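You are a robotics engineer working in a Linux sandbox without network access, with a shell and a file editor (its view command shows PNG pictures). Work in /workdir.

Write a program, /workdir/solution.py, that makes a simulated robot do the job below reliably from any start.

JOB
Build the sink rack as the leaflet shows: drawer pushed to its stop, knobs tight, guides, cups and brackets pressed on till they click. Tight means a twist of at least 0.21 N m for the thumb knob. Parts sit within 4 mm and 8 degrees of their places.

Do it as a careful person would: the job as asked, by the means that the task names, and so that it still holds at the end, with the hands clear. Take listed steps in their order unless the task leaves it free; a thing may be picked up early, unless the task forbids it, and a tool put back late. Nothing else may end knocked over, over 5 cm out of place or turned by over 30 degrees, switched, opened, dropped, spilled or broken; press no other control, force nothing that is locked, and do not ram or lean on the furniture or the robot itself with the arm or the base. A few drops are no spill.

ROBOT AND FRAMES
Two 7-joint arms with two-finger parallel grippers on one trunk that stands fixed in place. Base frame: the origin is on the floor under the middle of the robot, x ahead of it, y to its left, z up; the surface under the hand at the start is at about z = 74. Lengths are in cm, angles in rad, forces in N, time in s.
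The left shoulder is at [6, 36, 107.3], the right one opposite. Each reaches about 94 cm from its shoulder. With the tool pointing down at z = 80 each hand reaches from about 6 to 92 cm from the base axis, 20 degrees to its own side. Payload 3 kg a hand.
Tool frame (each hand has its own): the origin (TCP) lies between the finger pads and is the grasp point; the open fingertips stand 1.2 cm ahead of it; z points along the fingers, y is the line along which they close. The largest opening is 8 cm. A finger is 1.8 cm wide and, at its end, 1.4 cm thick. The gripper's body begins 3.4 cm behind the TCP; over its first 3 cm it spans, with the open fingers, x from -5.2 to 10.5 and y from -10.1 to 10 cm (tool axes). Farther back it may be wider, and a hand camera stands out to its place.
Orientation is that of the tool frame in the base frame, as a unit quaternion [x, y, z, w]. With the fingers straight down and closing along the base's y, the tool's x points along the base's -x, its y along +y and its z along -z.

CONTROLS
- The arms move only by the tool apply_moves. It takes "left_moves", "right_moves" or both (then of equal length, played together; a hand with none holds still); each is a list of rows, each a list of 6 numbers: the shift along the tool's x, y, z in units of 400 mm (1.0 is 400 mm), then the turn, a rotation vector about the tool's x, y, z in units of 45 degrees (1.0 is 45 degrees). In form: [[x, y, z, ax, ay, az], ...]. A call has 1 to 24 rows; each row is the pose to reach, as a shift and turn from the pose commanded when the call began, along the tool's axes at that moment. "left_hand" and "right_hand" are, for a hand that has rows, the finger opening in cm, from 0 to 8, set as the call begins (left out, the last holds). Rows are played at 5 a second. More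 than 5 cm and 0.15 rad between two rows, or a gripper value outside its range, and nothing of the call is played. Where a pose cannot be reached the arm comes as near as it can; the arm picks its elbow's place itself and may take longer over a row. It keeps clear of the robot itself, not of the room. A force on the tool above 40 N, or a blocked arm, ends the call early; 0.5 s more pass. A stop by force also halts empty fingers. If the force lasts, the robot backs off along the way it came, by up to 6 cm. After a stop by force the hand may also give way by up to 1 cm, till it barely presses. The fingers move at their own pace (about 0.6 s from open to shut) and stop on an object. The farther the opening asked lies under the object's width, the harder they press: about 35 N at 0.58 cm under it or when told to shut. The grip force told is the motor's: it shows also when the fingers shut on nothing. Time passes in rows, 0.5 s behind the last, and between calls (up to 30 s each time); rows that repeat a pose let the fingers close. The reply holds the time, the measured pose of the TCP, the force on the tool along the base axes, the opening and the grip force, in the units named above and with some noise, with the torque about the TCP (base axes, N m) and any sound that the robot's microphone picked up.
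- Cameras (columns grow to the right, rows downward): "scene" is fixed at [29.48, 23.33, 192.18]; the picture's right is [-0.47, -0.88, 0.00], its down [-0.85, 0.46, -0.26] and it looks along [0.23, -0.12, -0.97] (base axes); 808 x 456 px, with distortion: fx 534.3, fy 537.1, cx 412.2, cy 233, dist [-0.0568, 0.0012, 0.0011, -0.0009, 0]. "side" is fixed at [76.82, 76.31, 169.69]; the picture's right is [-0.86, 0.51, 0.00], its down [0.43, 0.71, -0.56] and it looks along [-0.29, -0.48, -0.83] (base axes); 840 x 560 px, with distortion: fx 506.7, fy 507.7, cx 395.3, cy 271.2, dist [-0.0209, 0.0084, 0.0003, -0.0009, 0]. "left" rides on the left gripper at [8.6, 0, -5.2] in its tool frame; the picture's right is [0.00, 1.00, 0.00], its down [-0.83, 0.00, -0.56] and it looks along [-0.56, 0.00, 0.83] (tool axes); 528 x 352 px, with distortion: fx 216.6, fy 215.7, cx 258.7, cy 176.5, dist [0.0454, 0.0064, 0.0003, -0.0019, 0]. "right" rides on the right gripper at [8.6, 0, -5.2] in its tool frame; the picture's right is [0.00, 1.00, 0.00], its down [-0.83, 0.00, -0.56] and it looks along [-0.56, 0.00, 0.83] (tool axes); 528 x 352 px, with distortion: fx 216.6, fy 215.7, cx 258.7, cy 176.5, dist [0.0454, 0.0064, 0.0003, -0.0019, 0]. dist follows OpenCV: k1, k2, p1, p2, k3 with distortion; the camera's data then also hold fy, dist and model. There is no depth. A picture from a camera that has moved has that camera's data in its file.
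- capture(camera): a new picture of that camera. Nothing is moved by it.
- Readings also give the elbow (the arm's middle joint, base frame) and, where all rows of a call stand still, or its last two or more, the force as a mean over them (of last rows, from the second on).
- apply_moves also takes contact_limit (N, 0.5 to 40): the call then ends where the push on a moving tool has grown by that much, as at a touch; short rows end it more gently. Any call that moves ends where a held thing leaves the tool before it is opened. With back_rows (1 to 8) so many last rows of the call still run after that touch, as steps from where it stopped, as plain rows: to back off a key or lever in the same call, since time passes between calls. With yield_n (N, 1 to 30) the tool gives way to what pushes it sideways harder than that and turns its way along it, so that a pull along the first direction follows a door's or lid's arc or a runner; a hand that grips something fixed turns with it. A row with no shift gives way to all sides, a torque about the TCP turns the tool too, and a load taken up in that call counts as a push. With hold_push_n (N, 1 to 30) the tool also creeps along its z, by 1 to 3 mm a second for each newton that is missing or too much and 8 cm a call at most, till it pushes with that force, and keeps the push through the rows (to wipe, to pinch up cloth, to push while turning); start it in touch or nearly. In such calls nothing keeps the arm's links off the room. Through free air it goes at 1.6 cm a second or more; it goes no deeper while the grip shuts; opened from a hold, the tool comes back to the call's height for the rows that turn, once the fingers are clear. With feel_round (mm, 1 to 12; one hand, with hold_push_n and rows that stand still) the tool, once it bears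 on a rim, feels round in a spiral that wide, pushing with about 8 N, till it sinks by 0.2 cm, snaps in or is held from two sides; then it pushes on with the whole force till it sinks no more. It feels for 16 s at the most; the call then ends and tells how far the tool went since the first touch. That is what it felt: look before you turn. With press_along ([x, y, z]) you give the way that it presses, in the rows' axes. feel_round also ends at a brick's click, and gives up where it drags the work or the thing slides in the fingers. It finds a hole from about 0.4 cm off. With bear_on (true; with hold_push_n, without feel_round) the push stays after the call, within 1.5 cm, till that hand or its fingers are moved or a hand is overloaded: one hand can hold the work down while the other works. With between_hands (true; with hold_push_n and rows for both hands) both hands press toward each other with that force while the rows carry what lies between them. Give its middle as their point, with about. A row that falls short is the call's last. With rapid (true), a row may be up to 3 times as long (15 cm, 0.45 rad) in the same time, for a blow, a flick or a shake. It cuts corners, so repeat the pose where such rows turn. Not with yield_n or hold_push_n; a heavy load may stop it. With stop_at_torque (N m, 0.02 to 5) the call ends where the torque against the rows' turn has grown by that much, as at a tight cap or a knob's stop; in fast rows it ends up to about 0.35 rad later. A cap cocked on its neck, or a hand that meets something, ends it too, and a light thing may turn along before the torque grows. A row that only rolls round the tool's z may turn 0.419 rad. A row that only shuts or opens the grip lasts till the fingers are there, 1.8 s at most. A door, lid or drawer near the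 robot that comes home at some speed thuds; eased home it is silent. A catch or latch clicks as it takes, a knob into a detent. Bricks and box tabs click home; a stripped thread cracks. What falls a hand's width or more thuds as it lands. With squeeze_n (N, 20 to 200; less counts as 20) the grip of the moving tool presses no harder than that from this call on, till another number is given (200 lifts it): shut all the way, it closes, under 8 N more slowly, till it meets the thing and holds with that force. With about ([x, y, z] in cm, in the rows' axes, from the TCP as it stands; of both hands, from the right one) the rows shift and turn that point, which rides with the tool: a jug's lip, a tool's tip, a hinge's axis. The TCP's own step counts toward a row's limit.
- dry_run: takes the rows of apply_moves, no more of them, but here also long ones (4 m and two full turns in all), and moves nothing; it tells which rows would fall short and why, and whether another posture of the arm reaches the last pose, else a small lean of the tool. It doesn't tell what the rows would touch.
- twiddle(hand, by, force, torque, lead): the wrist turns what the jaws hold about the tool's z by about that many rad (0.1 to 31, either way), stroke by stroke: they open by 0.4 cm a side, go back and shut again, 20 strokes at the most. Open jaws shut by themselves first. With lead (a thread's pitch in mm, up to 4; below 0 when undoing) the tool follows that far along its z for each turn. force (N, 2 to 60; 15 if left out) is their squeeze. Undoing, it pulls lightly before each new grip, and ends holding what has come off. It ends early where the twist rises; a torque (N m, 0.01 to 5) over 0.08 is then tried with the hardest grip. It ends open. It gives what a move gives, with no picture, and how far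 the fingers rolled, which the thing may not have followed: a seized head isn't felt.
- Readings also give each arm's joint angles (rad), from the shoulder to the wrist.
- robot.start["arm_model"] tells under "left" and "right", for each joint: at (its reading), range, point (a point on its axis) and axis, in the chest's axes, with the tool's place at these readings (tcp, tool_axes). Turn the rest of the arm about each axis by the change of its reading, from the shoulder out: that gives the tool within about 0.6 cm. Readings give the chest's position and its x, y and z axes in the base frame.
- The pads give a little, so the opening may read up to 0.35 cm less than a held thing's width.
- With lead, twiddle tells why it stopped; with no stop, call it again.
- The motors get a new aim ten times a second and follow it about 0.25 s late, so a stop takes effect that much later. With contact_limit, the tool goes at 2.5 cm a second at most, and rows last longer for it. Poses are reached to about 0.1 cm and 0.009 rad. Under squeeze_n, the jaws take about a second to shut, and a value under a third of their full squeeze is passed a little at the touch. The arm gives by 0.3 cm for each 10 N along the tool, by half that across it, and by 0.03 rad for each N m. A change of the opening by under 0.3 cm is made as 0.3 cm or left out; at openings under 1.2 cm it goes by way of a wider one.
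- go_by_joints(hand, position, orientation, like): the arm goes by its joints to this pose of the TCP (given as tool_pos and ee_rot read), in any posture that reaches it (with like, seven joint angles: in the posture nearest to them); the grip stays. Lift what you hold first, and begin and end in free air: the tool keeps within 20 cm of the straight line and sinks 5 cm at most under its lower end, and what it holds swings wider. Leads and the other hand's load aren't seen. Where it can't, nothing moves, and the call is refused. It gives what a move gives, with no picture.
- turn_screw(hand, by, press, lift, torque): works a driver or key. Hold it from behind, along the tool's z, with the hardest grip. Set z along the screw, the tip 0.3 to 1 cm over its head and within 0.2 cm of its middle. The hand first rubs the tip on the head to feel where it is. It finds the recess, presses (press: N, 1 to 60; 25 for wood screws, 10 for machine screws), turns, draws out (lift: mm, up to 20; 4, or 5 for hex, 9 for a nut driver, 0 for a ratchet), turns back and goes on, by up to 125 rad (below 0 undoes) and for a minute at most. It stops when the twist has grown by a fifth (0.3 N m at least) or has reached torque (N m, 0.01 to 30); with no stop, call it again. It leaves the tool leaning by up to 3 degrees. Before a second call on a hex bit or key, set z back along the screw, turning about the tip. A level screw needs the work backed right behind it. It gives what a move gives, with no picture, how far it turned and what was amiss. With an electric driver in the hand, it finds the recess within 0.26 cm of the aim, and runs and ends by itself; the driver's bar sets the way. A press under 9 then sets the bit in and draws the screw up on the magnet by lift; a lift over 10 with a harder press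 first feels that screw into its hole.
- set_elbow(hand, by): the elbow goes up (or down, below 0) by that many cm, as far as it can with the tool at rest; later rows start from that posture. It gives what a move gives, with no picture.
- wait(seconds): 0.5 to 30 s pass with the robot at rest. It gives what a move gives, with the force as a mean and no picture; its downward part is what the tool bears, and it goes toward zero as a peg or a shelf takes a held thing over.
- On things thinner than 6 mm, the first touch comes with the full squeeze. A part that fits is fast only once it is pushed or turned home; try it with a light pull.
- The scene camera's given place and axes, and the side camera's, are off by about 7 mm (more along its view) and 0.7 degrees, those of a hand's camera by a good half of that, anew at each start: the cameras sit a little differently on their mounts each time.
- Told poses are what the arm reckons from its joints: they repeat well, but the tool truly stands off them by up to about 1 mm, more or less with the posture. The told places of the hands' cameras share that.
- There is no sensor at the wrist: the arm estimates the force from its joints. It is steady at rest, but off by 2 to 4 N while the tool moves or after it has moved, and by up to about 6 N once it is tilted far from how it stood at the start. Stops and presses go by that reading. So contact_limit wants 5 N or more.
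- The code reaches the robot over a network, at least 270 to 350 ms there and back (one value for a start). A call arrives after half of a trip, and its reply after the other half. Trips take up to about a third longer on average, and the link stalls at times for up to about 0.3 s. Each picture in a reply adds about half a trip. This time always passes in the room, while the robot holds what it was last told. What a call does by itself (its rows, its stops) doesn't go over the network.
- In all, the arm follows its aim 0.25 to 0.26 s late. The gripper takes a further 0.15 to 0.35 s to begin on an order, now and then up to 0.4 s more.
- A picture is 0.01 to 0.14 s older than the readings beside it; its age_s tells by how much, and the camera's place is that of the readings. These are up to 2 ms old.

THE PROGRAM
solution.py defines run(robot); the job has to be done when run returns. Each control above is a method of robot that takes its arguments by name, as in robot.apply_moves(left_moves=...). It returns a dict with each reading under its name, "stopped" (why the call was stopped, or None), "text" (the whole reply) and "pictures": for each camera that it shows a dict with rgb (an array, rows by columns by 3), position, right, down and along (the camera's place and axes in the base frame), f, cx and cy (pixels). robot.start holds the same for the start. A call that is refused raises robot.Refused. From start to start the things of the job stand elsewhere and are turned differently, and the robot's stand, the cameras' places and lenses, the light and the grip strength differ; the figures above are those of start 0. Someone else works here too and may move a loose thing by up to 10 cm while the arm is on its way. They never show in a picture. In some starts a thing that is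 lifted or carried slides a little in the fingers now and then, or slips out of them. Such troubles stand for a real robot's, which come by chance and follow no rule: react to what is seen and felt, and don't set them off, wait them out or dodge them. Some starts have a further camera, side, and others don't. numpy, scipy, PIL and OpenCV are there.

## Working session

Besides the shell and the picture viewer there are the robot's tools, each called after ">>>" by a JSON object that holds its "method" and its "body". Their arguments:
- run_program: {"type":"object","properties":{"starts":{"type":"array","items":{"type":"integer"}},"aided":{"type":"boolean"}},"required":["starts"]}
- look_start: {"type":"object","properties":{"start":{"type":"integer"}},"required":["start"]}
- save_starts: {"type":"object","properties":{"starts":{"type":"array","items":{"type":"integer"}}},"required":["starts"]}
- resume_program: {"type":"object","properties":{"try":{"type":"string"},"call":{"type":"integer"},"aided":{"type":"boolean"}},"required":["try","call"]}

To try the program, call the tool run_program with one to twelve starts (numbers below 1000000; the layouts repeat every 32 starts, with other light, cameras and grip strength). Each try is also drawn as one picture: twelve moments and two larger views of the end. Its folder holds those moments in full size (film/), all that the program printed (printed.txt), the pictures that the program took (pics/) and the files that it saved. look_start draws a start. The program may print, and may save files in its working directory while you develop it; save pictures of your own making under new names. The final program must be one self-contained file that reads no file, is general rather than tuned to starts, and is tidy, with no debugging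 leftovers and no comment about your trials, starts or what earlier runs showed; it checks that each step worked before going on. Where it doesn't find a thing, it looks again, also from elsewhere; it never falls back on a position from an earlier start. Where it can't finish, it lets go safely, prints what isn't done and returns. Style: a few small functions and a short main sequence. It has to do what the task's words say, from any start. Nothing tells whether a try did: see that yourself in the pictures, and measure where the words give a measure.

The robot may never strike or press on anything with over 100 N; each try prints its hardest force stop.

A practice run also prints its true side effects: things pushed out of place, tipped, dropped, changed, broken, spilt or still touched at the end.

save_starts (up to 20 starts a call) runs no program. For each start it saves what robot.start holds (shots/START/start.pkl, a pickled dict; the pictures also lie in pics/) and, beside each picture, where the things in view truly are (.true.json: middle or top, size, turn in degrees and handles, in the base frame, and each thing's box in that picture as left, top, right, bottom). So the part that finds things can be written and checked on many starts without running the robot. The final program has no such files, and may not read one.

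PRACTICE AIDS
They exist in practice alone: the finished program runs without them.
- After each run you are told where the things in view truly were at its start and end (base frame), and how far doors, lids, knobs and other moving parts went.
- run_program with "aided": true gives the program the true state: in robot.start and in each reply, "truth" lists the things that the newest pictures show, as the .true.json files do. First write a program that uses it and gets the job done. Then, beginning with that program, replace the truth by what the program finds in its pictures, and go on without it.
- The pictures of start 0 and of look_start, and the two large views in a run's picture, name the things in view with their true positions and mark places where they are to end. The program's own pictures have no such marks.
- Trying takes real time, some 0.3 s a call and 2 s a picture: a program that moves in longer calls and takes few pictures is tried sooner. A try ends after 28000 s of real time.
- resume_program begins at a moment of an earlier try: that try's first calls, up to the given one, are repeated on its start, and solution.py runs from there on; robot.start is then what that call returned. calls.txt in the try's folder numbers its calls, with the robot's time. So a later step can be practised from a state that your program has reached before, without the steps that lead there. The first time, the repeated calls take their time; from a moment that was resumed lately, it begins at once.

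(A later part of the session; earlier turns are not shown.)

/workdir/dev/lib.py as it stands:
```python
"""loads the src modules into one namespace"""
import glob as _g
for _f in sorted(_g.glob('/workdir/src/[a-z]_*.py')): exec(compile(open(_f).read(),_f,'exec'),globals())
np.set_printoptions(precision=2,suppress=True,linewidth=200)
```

```bash
cd /workdir; ls; wc -l src/*.py
```

```text
dev
pics
runs
shots
solution.py
src
start0
v
   202 src/a_geom.py
   314 src/b_models.py
   332 src/c_motion.py
   475 src/d_vision.py
   143 src/e_look.py
   211 src/f_stock.py
   448 src/g_hold.py
   406 src/h_fit.py
  2531 total
```

```bash
cd /workdir; cat dev/sim.py; cat dev/m_try.py; cat dev/hooks.py; cat dev/build.py
```

```text
"""plays the planner on saved maps, with the motions faked"""
from plan import *
import lib; g=vars(lib); LOG=[]
def f_scrut(shop,thing): return []
def f_pick(shop,thing,views,to_go=0):
    cost,arm,grip=best_pick(shop.arms,thing,shop.things,to_go)
    if np.isinf(cost): raise Trouble('NO WAY %s %s'%(thing.kind.name,thing.middle.round(1)))
    if grip.cost>4.5 or cost>14: LOG.append('%s%s w%.1f c%.0f/%.0f'%(thing.kind.name,thing.middle[:2].round(),grip.width,grip.cost,cost))
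    shop.things.remove(thing); arm.load,arm.grip,arm.hold=thing,grip,inv(grip.pose); return arm
def f_draw(thing,views,arm,pin,way):
    LOG.append('DRAG %s%s by %s'%(thing.kind.name,thing.middle[:2].round(),way[:2].round())); thing.pose=laid_flat(Thing(thing.kind,shift(way)@thing.pose),arm.shop.without(thing))[0].pose
_goal=[None]
def f_travel(self,goal,*a): _goal[0]=goal
def f_creep(arm,goal,*a): return False
def f_let(arm):
    t,arm.load=arm.load,None; m=t.middle; t.pose=raised(_goal[0],-2.5)@arm.hold; arm.shop.things.append(t); LOG.append('aside %s%s>%s'%(t.kind.name,m[:2].round(),t.middle[:2].round()))
def f_mount(shop,step):
    place=place_of(shop,step)
    if not shop.loose(step.kind): LOG.append('-'+step.kind.name); shop.things.append(Thing(step.kind,place,True)); return
    tg=costs_to_go(shop,step.kind,place,shop.things)
    if np.isinf(tg).all(): raise Trouble('NOPLACE')
    arm=take(shop,shop.loose(step.kind),tg); t,arm.load=arm.load,None; t.pose,t.fitted=place,True; shop.things.append(t)
def f_shift(shop,carrier,way):
    part=shop.all(carrier)[0]; c=best_pick(shop.arms,part,shop.things)[0]; LOG.append('SHIFT %s %s c%.0f'%(carrier.name,way[:2].round(),c)); c<np.inf and shop.move_rack(shift(way))
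g['shift_rack']=f_shift
Arm.travel=f_travel; Arm.withdraw=lambda *a:None
g.update(scrutinise=f_scrut,pick_up=f_pick,drag=f_draw,creep=f_creep,let_go=f_let,mount=f_mount,find_rack=lambda *a:None,recover=lambda *a:None,look_again=lambda *a:None,print=lambda *a:LOG.append('!'+str(a[0])) if '!'+str(a[0]) not in LOG else None)
def go(s,f):
    shop=shop_of(f); LOG.clear(); t=time.process_time()
    for x in list(shop.things):
        if x.middle[0]>105: shop.things.remove(x)
        elif x.kind in COUNTS and not x.fitted:
            fl,a=laid_flat(x,shop.without(x))
            if a<6 and abs(fl.middle[2]-x.middle[2])<.3: x.pose=fl.pose
    for k,step in enumerate(STEPS):
        if not persist(shop,attempt,step):
            LOG.append('FAILED %d'%k); [shop.things.remove(x) for x in shop.loose(step.kind)[:1]]; shop.things.append(Thing(step.kind,place_of(shop,step),True))
    print(s,'(%.0fs)'%(time.process_time()-t),'; '.join(LOG).replace('.]',']').replace('. ',' ').replace('[ ','['),flush=True)
if __name__=='__main__':
    M=maps()
    for s in ([int(a) for a in sys.argv[1:]] or M): go(s,M[s])
def force_shift(shop):
    with allowing_trouble():
        ways=[w for w in free_ways(shop,shop.base,[t for t in shop.things if not t.fitted]) if 3.5<np.linalg.norm(w)<6.5 and stands_well(shop.imagined(shop.things,w),KNOB)]
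        if ways: shift_rack(shop,SHELF,ways[START*7%len(ways)])
def run(robot):
    import resource
    shop,name=restore(robot); t=time.process_time(); failed=[]
    try:
        if name is None: persist(shop,take_stock); name='0'
        for k in range(int(name),17):
            checkpoint(shop,k)
            if FORCE.get(START)==k: force_shift(shop)
            try: ok=persist(shop,attempt,STEPS[k])
            except Exception: ok=False; say(traceback.format_exc()[-700:])
            if not ok:
                failed.append(k)
                if k<8 or len(failed)>1: break
            if shop.readings['clock']>LIMIT: failed.append('time'); break
        checkpoint(shop,k+1); say('secure',secure(shop),shop.clicks,shop.pops)
        stand_clear(shop)
    except Exception: say(traceback.format_exc())
    snapshot(shop); say('failed',failed,'cpu',round(time.process_time()-t),'MB',resource.getrusage(0).ru_maxrss//1000)
LIMIT=4400
FORCE={}
import os,pickle,time,builtins,traceback
START=int(os.getcwd().split('start')[-1]) if 'start' in os.getcwd() else -1
_log=open('log.txt','w'); _states=[]; _shop=[]
DEBUG=1
KINDS={k:v for k,v in list(globals().items()) if isinstance(v,Kind)}; KNAME={v:k for k,v in KINDS.items()}
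def print(*a):
    t=_shop[0].readings['clock'] if _shop else 0
    builtins.print('%4.0f'%t,*a,file=_log,flush=True)
def say(*a): print(*a); builtins.print(*a)
def state_of(shop):
    pack=lambda t:(KNAME[t.kind],t.pose.copy(),t.fitted)
    return dict(clock=shop.readings['clock'],calls=shop.ncalls,things=[pack(t) for t in shop.things],
      arms={a.side:dict(pose=a.pose,width=a.width,fix=a.camera_fix,hold=a.hold,load=a.load and pack(a.load),joints=a.joints) for a in shop.arms})
_init,_call,_capture=Shop.__init__,Shop.call,capture
def _i(self,robot): _init(self,robot); self.ncalls=0; _shop[:]=[self]
def _c(self,name,**kw):
    self.ncalls+=1
    try: r=_call(self,name,**kw)
    finally:
        R=self.readings
        with open('trace.txt','a') as f:
            for s in ('left','right'):
                if s+'_moves' in kw or kw.get('hand')==s: builtins.print(self.ncalls,round(R['clock'],1),name,s,len(kw.get(s+'_moves',())),R[s+'_tool_pos'],R[s+'_ee_rot'],R[s+'_joint angles'],R[s+'_wrist_force'],R[s+'_width'],file=f)
    for l in r.get('text','').split('\n'):
        if 'heard' in l: print('SOUND',l[:100])
    if r.get('stopped') and ('contact_limit' not in kw or 'left the' in r['stopped']): print('STOP',self.ncalls,r['stopped'][:150])
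    return r
Shop.__init__,Shop.call=_i,_c; Shop.KEEP=('clicks','pops')
def capture(arm):
    v=_capture(arm); s=state_of(arm.shop); s['side']=arm.side; _states.append(s); v.number=arm.shop.ncalls
    with open('states.pkl','ab') as f: pickle.dump(s,f)
    return v
def snapshot(shop,name='end'):
    s=state_of(shop); s.update(table=None if shop.table is None else shop.table.astype(np.float16),ground=shop.ground.astype(np.float16)); pickle.dump(s,open(name+'.pkl','wb'))
def checkpoint(shop,name):
    if not any(a.load for a in shop.arms) or 1:
        shop.call('wait',seconds=0.5)
    d=dict(state_of(shop),table=None if shop.table is None else shop.table.astype(np.float16),ground=shop.ground.astype(np.float16),fitted=[t.fitted for t in shop.things],
           start={k:v for k,v in shop.first.items() if k!='pictures'},grips={a.side:a.load and vars(a.grip) for a in shop.arms},
           extra={k:getattr(shop,k) for k in getattr(shop,'KEEP',())})
    pickle.dump(d,open('cp_%s.pkl'%name,'wb')); print('CHECKPOINT',name,shop.ncalls)
def restore(robot):
    import json
    if 'arm_model' in robot.start and robot.start['clock']<1: shop=Shop(robot); shop.first=robot.start; return shop,None
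    import glob
    cps=[(f,pickle.load(open(f,'rb'))) for f in glob.glob('/workdir/runs/*_start%d/cp_*.pkl'%START)]
    f,d=min(cps,key=lambda c:abs(c[1]['clock']-robot.start['clock'])+np.abs(c[1]['arms']['left']['joints']-robot.start['left_joint angles']).sum()*20+np.abs(c[1]['arms']['right']['joints']-robot.start['right_joint angles']).sum()*20)
    class R: start=d['start']
    shop=Shop(R); shop.robot=robot; shop.first=d['start']; shop.readings.update(robot.start); shop.ncalls=d['calls']
    mk=lambda p:Thing(KINDS[p[0]],p[1])
    shop.things=[mk(p) for p in d['things']]
    for t,k in zip(shop.things,d['fitted']): t.fitted=k
    for a in shop.arms:
        s=d['arms'][a.side]; a.camera_fix,a.hold=s['fix'],s['hold']
        if s['load']: a.load=mk(s['load']); a.grip=Grip(**d['grips'][a.side])
    shop.table,shop.ground,shop.known=d['table'] if d['table'].dtype!=np.uint8 else d['table']*20.-10,d['ground'].astype(np.float32),True
    shop.__dict__.update(d.get('extra',{}))
    say('resumed',f,d['clock'],robot.start['clock']); return shop,f.split('cp_')[-1][:-4]

def brief(reply):
    return ' | '.join(l for l in reply['text'].split('\n') if not l.startswith(('left_','right_','chest','clock')) and 'joints allow' not in l).replace('; the commanded pose is now the measured one','')

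def borrow(robot):
    """the map of an earlier try of this start, to skip the stock taking"""
    import glob
    f=sorted(glob.glob('/workdir/runs/*_start%d/cp_0.pkl'%START))
    f=[x for x in f if os.path.dirname(x)!=os.getcwd()][-1]; d=pickle.load(open(f,'rb')); shop=Shop(robot); shop.first=robot.start
    shop.things=[Thing(KINDS[p[0]],p[1],p[2]) for p in d['things']]
    for a in shop.arms: a.camera_fix=d['arms'][a.side]['fix']
    shop.table,shop.ground,shop.known=d['table'] if d['table'].dtype!=np.uint8 else d['table']*20.-10,d['ground'].astype(np.float32),True
    return shop
import glob,sys
parts=[open(f).read() for f in sorted(glob.glob('/workdir/src/[a-z]_*.py'))]
for f in sys.argv[1:]: parts.append('\n\n'+open(f).read())
open('/workdir/solution.py','w').write(''.join(parts))
compile(''.join(parts),'s','exec'); print(''.join(parts).count('\n'),'lines')
```

```bash
cd /workdir; cat src/a_geom.py src/c_motion.py
```

```text
"""Builds the sink rack with two arms, guided by the hand cameras.

Every part is found by fitting its model to pictures. A part that lies the wrong way for its place is
passed from hand to hand until one hand has a grip that can fit it. Lengths are in cm; a pose is a
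4 x 4 matrix.
"""
import contextlib
import copy
import functools
import itertools
from dataclasses import dataclass, field, replace

import cv2
import numpy as np
from scipy.linalg import eigh
from scipy.ndimage import map_coordinates
from scipy.spatial.transform import Rotation

cv2.setNumThreads(1)
RANDOM = np.random.default_rng(0)
X, Y, Z = np.eye(3)
SAME = np.eye(4)
TABLE, TABLE_DEPTH = 74.0, 70.0


class Trouble(Exception):
    """A step did not go as it should."""


class Blocked(Trouble):
    """An arm has no way to where it was to go."""


# ------------------------------------------------------------------ geometry

def unit(v):
    return v / (np.linalg.norm(v, axis=-1, keepdims=True) + 1e-12)


def shift(*v):
    pose = np.eye(4)
    pose[:3, 3] = np.ravel(v)
    return pose


def turn(axis, degrees):
    pose = np.eye(4)
    pose[:3, :3] = cv2.Rodrigues(unit(np.asarray(axis, float)) * np.radians(degrees))[0]
    return pose


def frame(origin, approach, closing):
    """Pose with its z along `approach` and its y toward `closing`."""
    z = unit(np.asarray(approach, float))
    y = unit(closing - np.dot(closing, z) * z)
    pose = shift(origin)
    pose[:3, :3] = np.column_stack([np.cross(y, z), y, z])
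    return pose


def inv(pose):
    return np.linalg.inv(pose)


def carry(pose, points):
    """The points as one pose, or each of many poses, carries them."""
    points = np.asarray(points, float)
    origin = pose[..., :3, 3] if points.ndim == 1 else pose[..., None, :3, 3]
    return points @ np.swapaxes(pose[..., :3, :3], -1, -2) + origin


def twist(pose):
    """Shift and rotation vector of a pose."""
    return np.concatenate([pose[..., :3, 3], Rotation.from_matrix(pose[..., :3, :3]).as_rotvec()], axis=-1)


def untwist(six):
    pose = shift(six[:3])
    pose[:3, :3] = cv2.Rodrigues(np.array(six[3:], float))[0]
    return pose


def gap(a, b):
    """Distance and angle (degrees) between two poses."""
    six = twist(inv(a) @ b)
    return np.linalg.norm(six[:3]), np.degrees(np.linalg.norm(six[3:]))


def raised(pose, height):
    return shift(0, 0, height) @ pose


def backed(pose, distance):
    return pose @ shift(0, 0, -distance)


def spaced(a, b, pitch):
    """Points at the middles of equal steps from a to b."""
    count = max(1, int(round(np.linalg.norm(b - a) / pitch)))
    return a + np.outer((np.arange(count) + 0.5) / count, b - a)


def circle(radius, a=0.0, b=0.0, sides=20):
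    angles = np.arange(sides) * 2 * np.pi / sides
    return np.c_[a + radius * np.cos(angles), b + radius * np.sin(angles)]


def oblong(xs, ys):
    return [(xs[0], ys[0]), (xs[1], ys[0]), (xs[1], ys[1]), (xs[0], ys[1])]


def about(middle, half):
    return middle - half, middle + half


def anticlockwise(outline):
    flat = np.array(outline, float)
    return flat if cv2.contourArea(flat.astype(np.float32), oriented=True) > 0 else flat[::-1]


class Prism:
    """A convex outline drawn out along one axis; `curved` marks an outline that stands for a curve."""

    def __init__(self, outline, span, tint=None, axis=2, curved=False):
        flat, up = anticlockwise(outline), np.eye(3)[axis]
        bottom, top = (np.roll(np.c_[flat, np.full(len(flat), level)], axis + 1, axis=1) for level in sorted(span))
        sides = unit(np.cross(np.roll(bottom, -1, axis=0) - bottom, up))
        self.tint, self.corners = tint, np.vstack([bottom, top])
        self.normals = np.vstack([sides, -up, up])
        self.offsets = np.r_[(sides * bottom).sum(1), -up @ bottom[0], up @ top[0]]
        self.edges = []
        for i, j in zip(range(len(flat)), np.roll(range(len(flat)), -1)):
            self.edges += [(bottom[i], bottom[j], sides[i], -up, False), (top[i], top[j], sides[i], up, False),
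                           (bottom[j], top[j], sides[i], sides[j], curved)]


def block(xs, ys, zs, tint=None):
    return Prism(oblong(xs, ys), zs, tint)


def cylinder(radius, span, tint=None, at=(0, 0), axis=2):
    return Prism(circle(radius, *at), span, tint, axis, curved=True)


def walls(xs, ys, zs, thick, tint=None):
    inner = (ys[0] + thick, ys[1] - thick)
    return [block(xs, (ys[0], inner[0]), zs, tint), block(xs, (inner[1], ys[1]), zs, tint),
            block((xs[0], xs[0] + thick), inner, zs, tint), block((xs[1] - thick, xs[1]), inner, zs, tint)]


class Shape:
    """A union of prisms, with points along its edges. `marks` are patches on top: (outline, height, tint)."""

    def __init__(self, pieces, marks=(), pitch=0.3):
        self.pieces = pieces
        self.corners = np.vstack([piece.corners for piece in pieces])
        self.middle = (self.corners.min(0) + self.corners.max(0)) / 2
        self.radius = np.linalg.norm(self.corners - self.middle, axis=1).max()
        self.normals = np.vstack([piece.normals for piece in pieces])
        self.offsets = np.concatenate([piece.offsets for piece in pieces])
        self.firsts = np.cumsum([0] + [len(piece.offsets) for piece in pieces[:-1]])
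        self.patches = [(piece.corners, piece.tint) for piece in pieces if piece.tint]
        edges = [(*edge, False) for piece in pieces for edge in piece.edges]
        for outline, height, tint in marks:
            ring = np.c_[anticlockwise(outline), np.full(len(outline), height)]
            self.patches.append((ring, tint))
            edges += [(a, b, Z, Z, False, True) for a, b in zip(ring, np.roll(ring, -1, axis=0))]
        self.patch_corners = np.array([corner for corners, _ in self.patches for corner in corners])
        self.patch_firsts = np.cumsum([0] + [len(corners) for corners, _ in self.patches])
        runs = [spaced(a, b, pitch) for a, b, *_ in edges]
        points, edge_of = np.vstack(runs), np.repeat(np.arange(len(edges)), [len(run) for run in runs])
        start, end, face_a, face_b, curved, mark = (np.array(column)[edge_of] for column in zip(*edges))
        along = unit(end - start)
        keep = mark | np.where(curved, self.depth(points + 0.01 * face_a) > 0, self.is_crease(points, along, face_a))
        self.points, self.along, self.face_a, self.face_b, self.curved = (column[keep] for column in (points, along, face_a, face_b, curved))

    def depth(self, points):
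        """About the distance from the surface, below zero inside."""
        return np.maximum.reduceat(points @ self.normals.T - self.offsets, self.firsts, axis=1).min(1)

    def is_crease(self, points, along, face):
        """Whether the union really has an edge there, not a seam in a flat face or inside it."""
        across = np.cross(along, face)
        angles = (np.arange(24) + 0.5) * np.pi / 12
        inside = sum(self.depth(points + 0.02 * (np.cos(a) * face + np.sin(a) * across)) < 1e-6 for a in angles)
        return (inside != 12) & (inside < 23)

    def hides(self, points, eye, margin=-0.012):
        """Whether the shape, grown by the margin, lies between each point and the eye."""
        near = points @ self.normals.T - self.offsets - margin
        slope = (eye @ self.normals.T - self.offsets - margin) - near
        crossing = -near / np.where(np.abs(slope) < 1e-9, 1e-9, slope)
        enter = np.maximum.reduceat(np.where(slope < -1e-9, crossing, 0.0), self.firsts, axis=1)
        leave = np.minimum.reduceat(np.where(slope < -1e-9, 1.0, crossing), self.firsts, axis=1)
        return (enter < np.minimum(leave, 1.0)).any(1)

    def seen_from(self, eye):
        """Indices of the edge points that show from the eye."""
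        to_eye = eye - self.points
        front_a, front_b = (to_eye * self.face_a).sum(1) > 0, (to_eye * self.face_b).sum(1) > 0
        index = np.flatnonzero(np.where(self.curved, front_a != front_b, front_a | front_b))
        return index[~self.hides(self.points[index], eye)]


# ------------------------------------------------------------------ room to move

class Relief:
    """How high things stand over each spot of the table, as they are and grown sideways."""
    CELL, CORNER, SIZE = 0.2, np.array([15.0, -80.0]), np.array([520, 880])

    def __init__(self, things, ground):
        self.top = ground.astype(np.float32)
        for thing in things:
            for piece in thing.kind.shape.pieces:
                self.add(piece, thing.pose)
        self.near, self.wide = (cv2.dilate(self.top, np.ones((size, size))) for size in (3, 21))

    def crowding(self):
        """How much stands round each spot."""
        return cv2.GaussianBlur(self.wide - TABLE, (0, 0), 5 / self.CELL)

    def add(self, piece, pose):
        corners = carry(pose, piece.corners)
        cells = (corners[:, :2] - self.CORNER) / self.CELL
        low, high = (np.clip(end, 0, self.SIZE).astype(int) for end in (cells.min(0) - 1, cells.max(0) + 2))
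        if (high > low).all():
            covered = np.zeros(high - low, np.uint8)
            cv2.fillConvexPoly(covered, cv2.convexHull(((cells - low)[:, ::-1] * 16).astype(np.int32)), 1, shift=4)
            spots = self.CORNER + (np.argwhere(covered) + low) * self.CELL - pose[:2, 3]
            normals = piece.normals @ pose[:3, :3].T
            up = normals[:, 2] > 0.3
            roof = pose[2, 3] + ((piece.offsets[up] - spots @ normals[up, :2].T) / normals[up, 2]).min(1)
            window = self.top[low[0]:high[0], low[1]:high[1]]
            window[covered > 0] = np.maximum(window[covered > 0], np.minimum(roof, corners[:, 2].max()))

    @classmethod
    def under(cls, points, layer):
        cells = np.clip(np.rint((points[..., :2] - cls.CORNER) / cls.CELL).astype(int), 0, cls.SIZE - 1)
        return layer[cells[..., 0], cells[..., 1]]

    def headroom(self, points, layer):
        """Least height of each set of points over what lies under them."""
        return (points[..., 2] - self.under(points, layer)).min(-1)


BALL_BOTTOM = np.vstack([-Z] + [np.c_[circle(np.sin(a), sides=10), np.full(10, -np.cos(a))] for a in (0.7, 1.35)])


def undersides(balls):
    points = balls[..., None, :3] + balls[..., None, 3:] * BALL_BOTTOM
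    return points.reshape(*balls.shape[:-2], -1, 3)


def apart(balls, others):
    """Least gap between two sets of balls (x, y, z, radius)."""
    a, b = balls[..., :, None, :], others[..., None, :, :]
    return (np.linalg.norm(a[..., :3] - b[..., :3], axis=-1) - a[..., 3] - b[..., 3]).min((-1, -2))


def between(start, goal, step=4.7, long_way=False):
    """Poses on the straight way to the goal; `long_way` rolls the other way round the tool's axis."""
    change = inv(start) @ goal
    x, y, z, w = Rotation.from_matrix(change[:3, :3]).as_quat()
    roll = (np.degrees(2 * np.arctan2(z, w)) + 180) % 360 - 180
    swing = twist(change @ turn(Z, -roll))[3:]
    roll -= 360 * np.sign(roll) * long_way
    angle = np.hypot(np.linalg.norm(swing), np.radians(roll))
    count = int(max(np.linalg.norm(change[:3, 3]) / step, angle / 0.14)) + 1
    return [start @ untwist(np.r_[change[:3, 3], swing] * t) @ turn(Z, roll * t) for t in np.arange(1, count + 1) / count]


def arch(heights):
    """The lowest line without dips that stays over the heights."""
    line = np.array(heights, float)
    for i, j in itertools.combinations(range(len(line)), 2):
        line[i:j + 1] = np.maximum(line[i:j + 1], np.linspace(heights[i], heights[j], j - i + 1))
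    return line


# ------------------------------------------------------------------ the arms

DOWN = frame((0, 0, 0), -Z, Y)
EASY_POSTURE = np.array([0, 0.2, 0, 1.9, 0, 1.0, 0])
POSTURE_PULL = np.array([0, 0, 0.25, 0, 0.08, 0, 0])
CRAMP = np.array([8, 8, 8, 18, 8, 8, 8])
EASY_REACH, FULL_REACH, LOOSE_TOP = 51, 79, TABLE + 6


@dataclass
class Way:
    """Poses that `rise` and `poses` that go on to a goal. The arm would `miss` them by that much; the way is `clear` if the
    other arm leaves room, and `smooth` if the arm's present posture suits it."""
    rise: list
    poses: list
    miss: float
    clear: bool
    smooth: bool


class Arm:
    """One arm: its readings, its kinematics and what it holds (`load`, by `grip`, at `hold` in the tool's frame)."""

    def __init__(self, shop, side):
        self.shop, self.side, self.load, self.grip, self.hold = shop, side, None, None, SAME
        start = shop.robot.start
        model, chest = start['arm_model'][side], np.array(start['chest axes'])
        self.at, self.home, self.limits = self.joints, self.pose, np.array(model['range'])
        self.limits[3, 0], self.limits[5] = 0.5, (-0.1, 3.0)
        self.axes, self.pivots = np.array(model['axis']) @ chest, np.array(model['point']) @ chest + start['chest position']
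        self.screws = np.zeros((7, 4, 4))
        self.screws[:, :3, :3] = np.cross(np.eye(3), unit(self.axes)[:, None])
        self.screws[:, :3, 3] = np.cross(self.pivots, unit(self.axes))
        self.camera_fix = SAME

    def reading(self, name):
        return np.array(self.shop.readings[f'{self.side}_{name}'], float)

    @property
    def joints(self):
        return self.reading('joint angles')

    @property
    def width(self):
        return float(self.reading('width'))

    @property
    def pose(self):
        pose = shift(self.reading('tool_pos'))
        pose[:3, :3] = Rotation.from_quat(self.reading('ee_rot')).as_matrix()
        return pose

    @property
    def other(self):
        return next(arm for arm in self.shop.arms if arm is not self)

    def reach(self, spot):
        return np.linalg.norm((spot - self.pivots[0])[:2])

    def chain(self, joints):
        """Tool poses, and the joints' pivots and axes, for many postures."""
        angles = (joints - self.at)[:, :, None, None]
        steps = SAME + np.sin(angles) * self.screws + (1 - np.cos(angles)) * (self.screws @ self.screws)
        links = np.stack(list(itertools.accumulate(steps.swapaxes(0, 1), np.matmul)), axis=1)
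        pivots, axes = (np.einsum('nkij,kj->nki', links[..., :3, :3], v) for v in (self.pivots, self.axes))
        return links[:, 6] @ self.home, pivots + links[..., :3, 3], axes

    def approach(self, joints, goals, pull):
        """One step of the postures toward the goals, and how far off they were."""
        tools, pivots, axes = self.chain(joints)
        turning = Rotation.from_matrix(goals[:, :3, :3] @ tools[:, :3, :3].swapaxes(1, 2)).as_rotvec()
        miss = np.c_[(goals - tools)[:, :3, 3] / 40, turning]
        size = np.linalg.norm(miss, axis=1, keepdims=True)
        lever = np.concatenate([np.cross(axes, tools[:, None, :3, 3] - pivots) / 40, axes], axis=2)
        cramp = np.maximum(0, self.limits[:, 0] + 0.4 - joints) - np.maximum(0, joints - self.limits[:, 1] + 0.4)
        drift = pull * (0.3 * cramp - POSTURE_PULL * joints)
        wanted = miss * np.minimum(1, 0.6 / (size + 1e-9)) - np.einsum('nki,nk->ni', lever, drift)
        step = lever @ np.linalg.solve(lever.swapaxes(1, 2) @ lever + 2e-3 * np.eye(6), wanted[..., None])
        return joints + drift + step[..., 0], size[:, 0] * 40

    def strain(self, joints):
        """A cost for postures near the ends of the joints' travel or with a twisted arm."""
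        margin = np.minimum(joints - self.limits[:, 0], self.limits[:, 1] - joints)
        cost = np.maximum(0, 0.5 - margin) ** 2 @ CRAMP + 0.25 * joints[:, 4] ** 2 + 0.25 * joints[:, 2] ** 2
        return np.where(margin.min(1) > 0.08, cost, np.inf)

    def postures(self, goals):
        """A posture for each goal and its strain, endless where the goal is out of reach."""
        joints, roll = np.tile(EASY_POSTURE, (len(goals), 1)), self.limits[6].mean()
        for pull in [1] * 16 + [0] * 5:
            joints, miss = self.approach(joints, goals, pull)
            joints[:, :6] = np.clip(joints[:, :6], *self.limits[:6].T)
            joints[:, 6] = (joints[:, 6] - roll + np.pi) % (2 * np.pi) + roll - np.pi
        return joints, np.where(miss < 0.3, self.strain(joints), np.inf)

    def follow(self, poses):
        """The postures along a way from where the arm is, and the worst miss on it."""
        joints, postures, worst = self.joints[None], [], 0
        for pose in poses:
            for pull in (0.5, 0, 0):
                joints, miss = self.approach(joints, pose[None], pull)
                joints = np.clip(joints, *self.limits.T)
            postures.append(joints[0])
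            worst = max(worst, miss[0])
        return np.array(postures), worst

    def balls(self, joints=None):
        """Balls that cover the arm (the first six) and its hand, for each posture."""
        tools, pivots, axes = self.chain(self.joints[None] if joints is None else joints)
        wrist, elbow = pivots[:, 5], pivots[:, 3]
        centres = [wrist + 6 * axes[:, 5], wrist - 6 * axes[:, 5], 0.7 * wrist + 0.3 * elbow, 0.4 * wrist + 0.6 * elbow,
                   elbow, (elbow + pivots[:, 0]) / 2]
        centres = np.concatenate([np.stack(centres, axis=1), carry(tools, HAND_BALLS[:, :3])], axis=1)
        radii = np.r_[6, 6, 8.5, 8.5, 9, 9, HAND_BALLS[:, 3]]
        return np.concatenate([centres, np.broadcast_to(radii[:, None], (*centres.shape[:2], 1))], axis=2)

    def boxes(self):
        """Boxes that cover the hand and its load, in the tool's frame."""
        if not self.load:
            return hand_boxes(0, WIDEST)
        corners = carry(self.hold, self.load.kind.shape.corners)
        return np.vstack([hand_boxes(self.width, self.width), [[corners.min(0), corners.max(0)]]])

    def arm_gaps(self, joints, others):
        """Least gap between this arm and the other, but for that between the hands, for each pair of postures."""
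        mine, theirs = self.balls(joints), self.other.balls(others)
        return np.minimum(apart(mine[:, :6], theirs), apart(mine, theirs[:, :6]))

    def gaps(self, joints):
        """How near this arm comes to the other in each of the postures."""
        hands = box_gaps(self.boxes(), self.other.boxes(), inv(self.chain(joints)[0]) @ self.other.pose)
        return np.minimum(hands, self.arm_gaps(joints, self.other.joints[None]))

    def keeps_clear(self, joints, clearance):
        """Whether the postures stay that far from the other arm, or about as far as this arm is now."""
        return self.gaps(joints).min() > min(clearance, self.gaps(self.joints[None])[0] - 0.5)

    def costs(self, goals, relief):
        """Strain of each goal, endless where the arm cannot take it or would touch things; and the postures."""
        joints, strain = self.postures(goals)
        clear = relief.headroom(undersides(self.balls(joints)[:, :6]), relief.wide) > 0
        return np.where(clear & (backed(goals, 6)[:, 0, 3] < self.shop.wall - 15), strain, np.inf), joints

    def outline(self):
        """Points of the hand and its load, or of the empty hand at any opening, in the tool's frame."""
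        if not self.load:
            return hand_skin(0, WIDEST)
        return np.vstack([hand_skin(*[round(self.width, 1)] * 2), carry(self.hold, self.load.kind.shape.points[::3])])

    def play(self, poses, opening=None, **options):
        """Moves through the poses; returns the last reply."""
        if opening is not None:
            options[f'{self.side}_hand'] = float(np.clip(opening, 0, WIDEST))
        for first in range(0, len(poses), 21):
            batch = np.array(poses[first:first + 21])
            rows = twist(inv(self.pose) @ batch) / np.repeat([40, np.pi / 4], 3)
            reply = self.shop.call('apply_moves', **{f'{self.side}_moves': rows.tolist()}, **options)
            if reply['stopped'] or np.greater(gap(self.pose, batch[-1]), (1.5, 4)).any():
                break
        return reply

    def glide(self, poses, opening=None):
        """Moves through the poses in free air."""
        stopped = self.play(poses, opening)['stopped']
        if stopped:
            raise Trouble(f'the {self.side} arm was stopped: {stopped}')

    def slide(self, goal, step=2.5, opening=None):
        self.glide(between(self.pose, goal, step), opening)

    def withdraw(self, distance):
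        """Draws the hand back along its axis, slowly at first."""
        start = self.pose
        self.slide(backed(start, 3), 0.8)
        self.slide(backed(start, distance), 3.5)

    def route(self, goal, relief, long_way, clearance):
        """The way up, over whatever stands between or may have been put there, and down to the goal."""
        start, (step, margin) = self.pose, (2.3, 1.5 + self.load.kind.shape.radius / 4) if self.load else (3.5, 1.5)
        level = np.array([start] + between(start, goal, step, long_way))
        room = relief.headroom(carry(level, self.outline()), np.maximum(relief.wide, LOOSE_TOP))
        heights = level[:, 2, 3] + np.maximum(0, margin - room)
        for _ in range(2):
            level[:, 2, 3] = arch(heights)
            joints, miss = self.follow(level)
            room = relief.headroom(undersides(self.balls(joints)[:, :6]), relief.wide)
            heights = level[:, 2, 3] + np.maximum(0, 1 - room)
            if room.min() > 0:
                break
        level[:, 2, 3] = arch(heights)
        rise = between(start, level[0], step) + [level[0]] if level[0, 2, 3] > start[2, 3] + 0.2 else []
        poses = [pose for a, b in zip(level, level[1:]) for pose in between(a, b)]
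        poses += [level[-1]] + between(level[-1], goal, 2.3) if level[-1, 2, 3] > goal[2, 3] + 0.01 else []
        twisted = abs(self.joints[2]) > 1.4 and not self.shop.holder
        return Way(rise, poses + [goal], miss, self.keeps_clear(joints, clearance), miss < 3 and not twisted)

    def way_to(self, goal, clearance):
        relief = self.shop.relief()
        way = self.route(goal, relief, False, clearance)
        return way if way.miss < 1 else min(way, self.route(goal, relief, True, clearance), key=lambda way: way.miss)

    def aloft(self, pose):
        """The pose lifted high over the table and drawn in to within easy reach."""
        out = (pose[:3, 3] - self.pivots[0]) * (1, 1, 0)
        return shift(Z * max(0, 116 - pose[2, 3]) - unit(out) * max(0, np.linalg.norm(out) - 68)) @ pose

    def swing_over(self, goal):
        """Takes the tool toward the goal in a fresh posture by way of the joints, high over the table, as far as the robot finds a way."""
        high, above = self.aloft(self.pose), self.aloft(goal)
        way = self.route(high, self.shop.relief(), False, 0.5)
        if not way.clear:
            return
        self.glide(way.rise + way.poses)
        stops = np.array([shift((high - above)[:3, 3] * part) @ above for part in (0, 0.3, 0.6, 1)] + [high])
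        for stop, posture, strain in zip(stops, *self.postures(stops)):
            with contextlib.suppress(Blocked):
                if np.isfinite(strain) and self.keeps_clear(posture[None], 1):
                    self.shop.call('go_by_joints', hand=self.side, position=stop[:3, 3].tolist(),
                                   orientation=Rotation.from_matrix(stop[:3, :3]).as_quat().tolist(), like=posture.tolist())
                    return
        DEBUG and print('  no swing', self.side, self.joints.round(1))

    def pursue(self, way, opening=None):
        """Follows the way, or else swings over its end and comes down. The fingers open once they have room."""
        goal = way.poses[-1]
        for swing in (not (way.clear and way.smooth), True):
            if swing:
                self.swing_over(goal)
                way = self.way_to(goal, 0.5)
            if way.clear and way.miss < 3:
                if way.rise and (opening or 0) > self.width + 1:
                    self.glide(way.rise)
                    way.rise = []
                self.glide(way.rise + way.poses, opening)
                if np.less(gap(self.pose, goal), (1, 3)).all():
                    return
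        raise Blocked(f'the {self.side} arm finds no way')

    def travel(self, goal, opening=None, clearance=3.0):
        """Takes the tool to the goal, clear of the things and of the other arm, which makes room if its hand is empty."""
        way = self.way_to(goal, clearance)
        if not (self.other.load or way.clear and way.smooth):
            self.other.park()
            way = self.way_to(goal, clearance)
        if not way.clear:
            raise Blocked('the other arm is in the way')
        self.pursue(way, opening)

    def park(self):
        """Takes the hand out of the way, if it can."""
        rest = shift(40, self.pivots[0, 1] * 1.45, 112) @ DOWN
        if gap(self.pose, rest)[0] > 5:
            with contextlib.suppress(Blocked):
                self.pursue(self.way_to(rest, 0.5))
```

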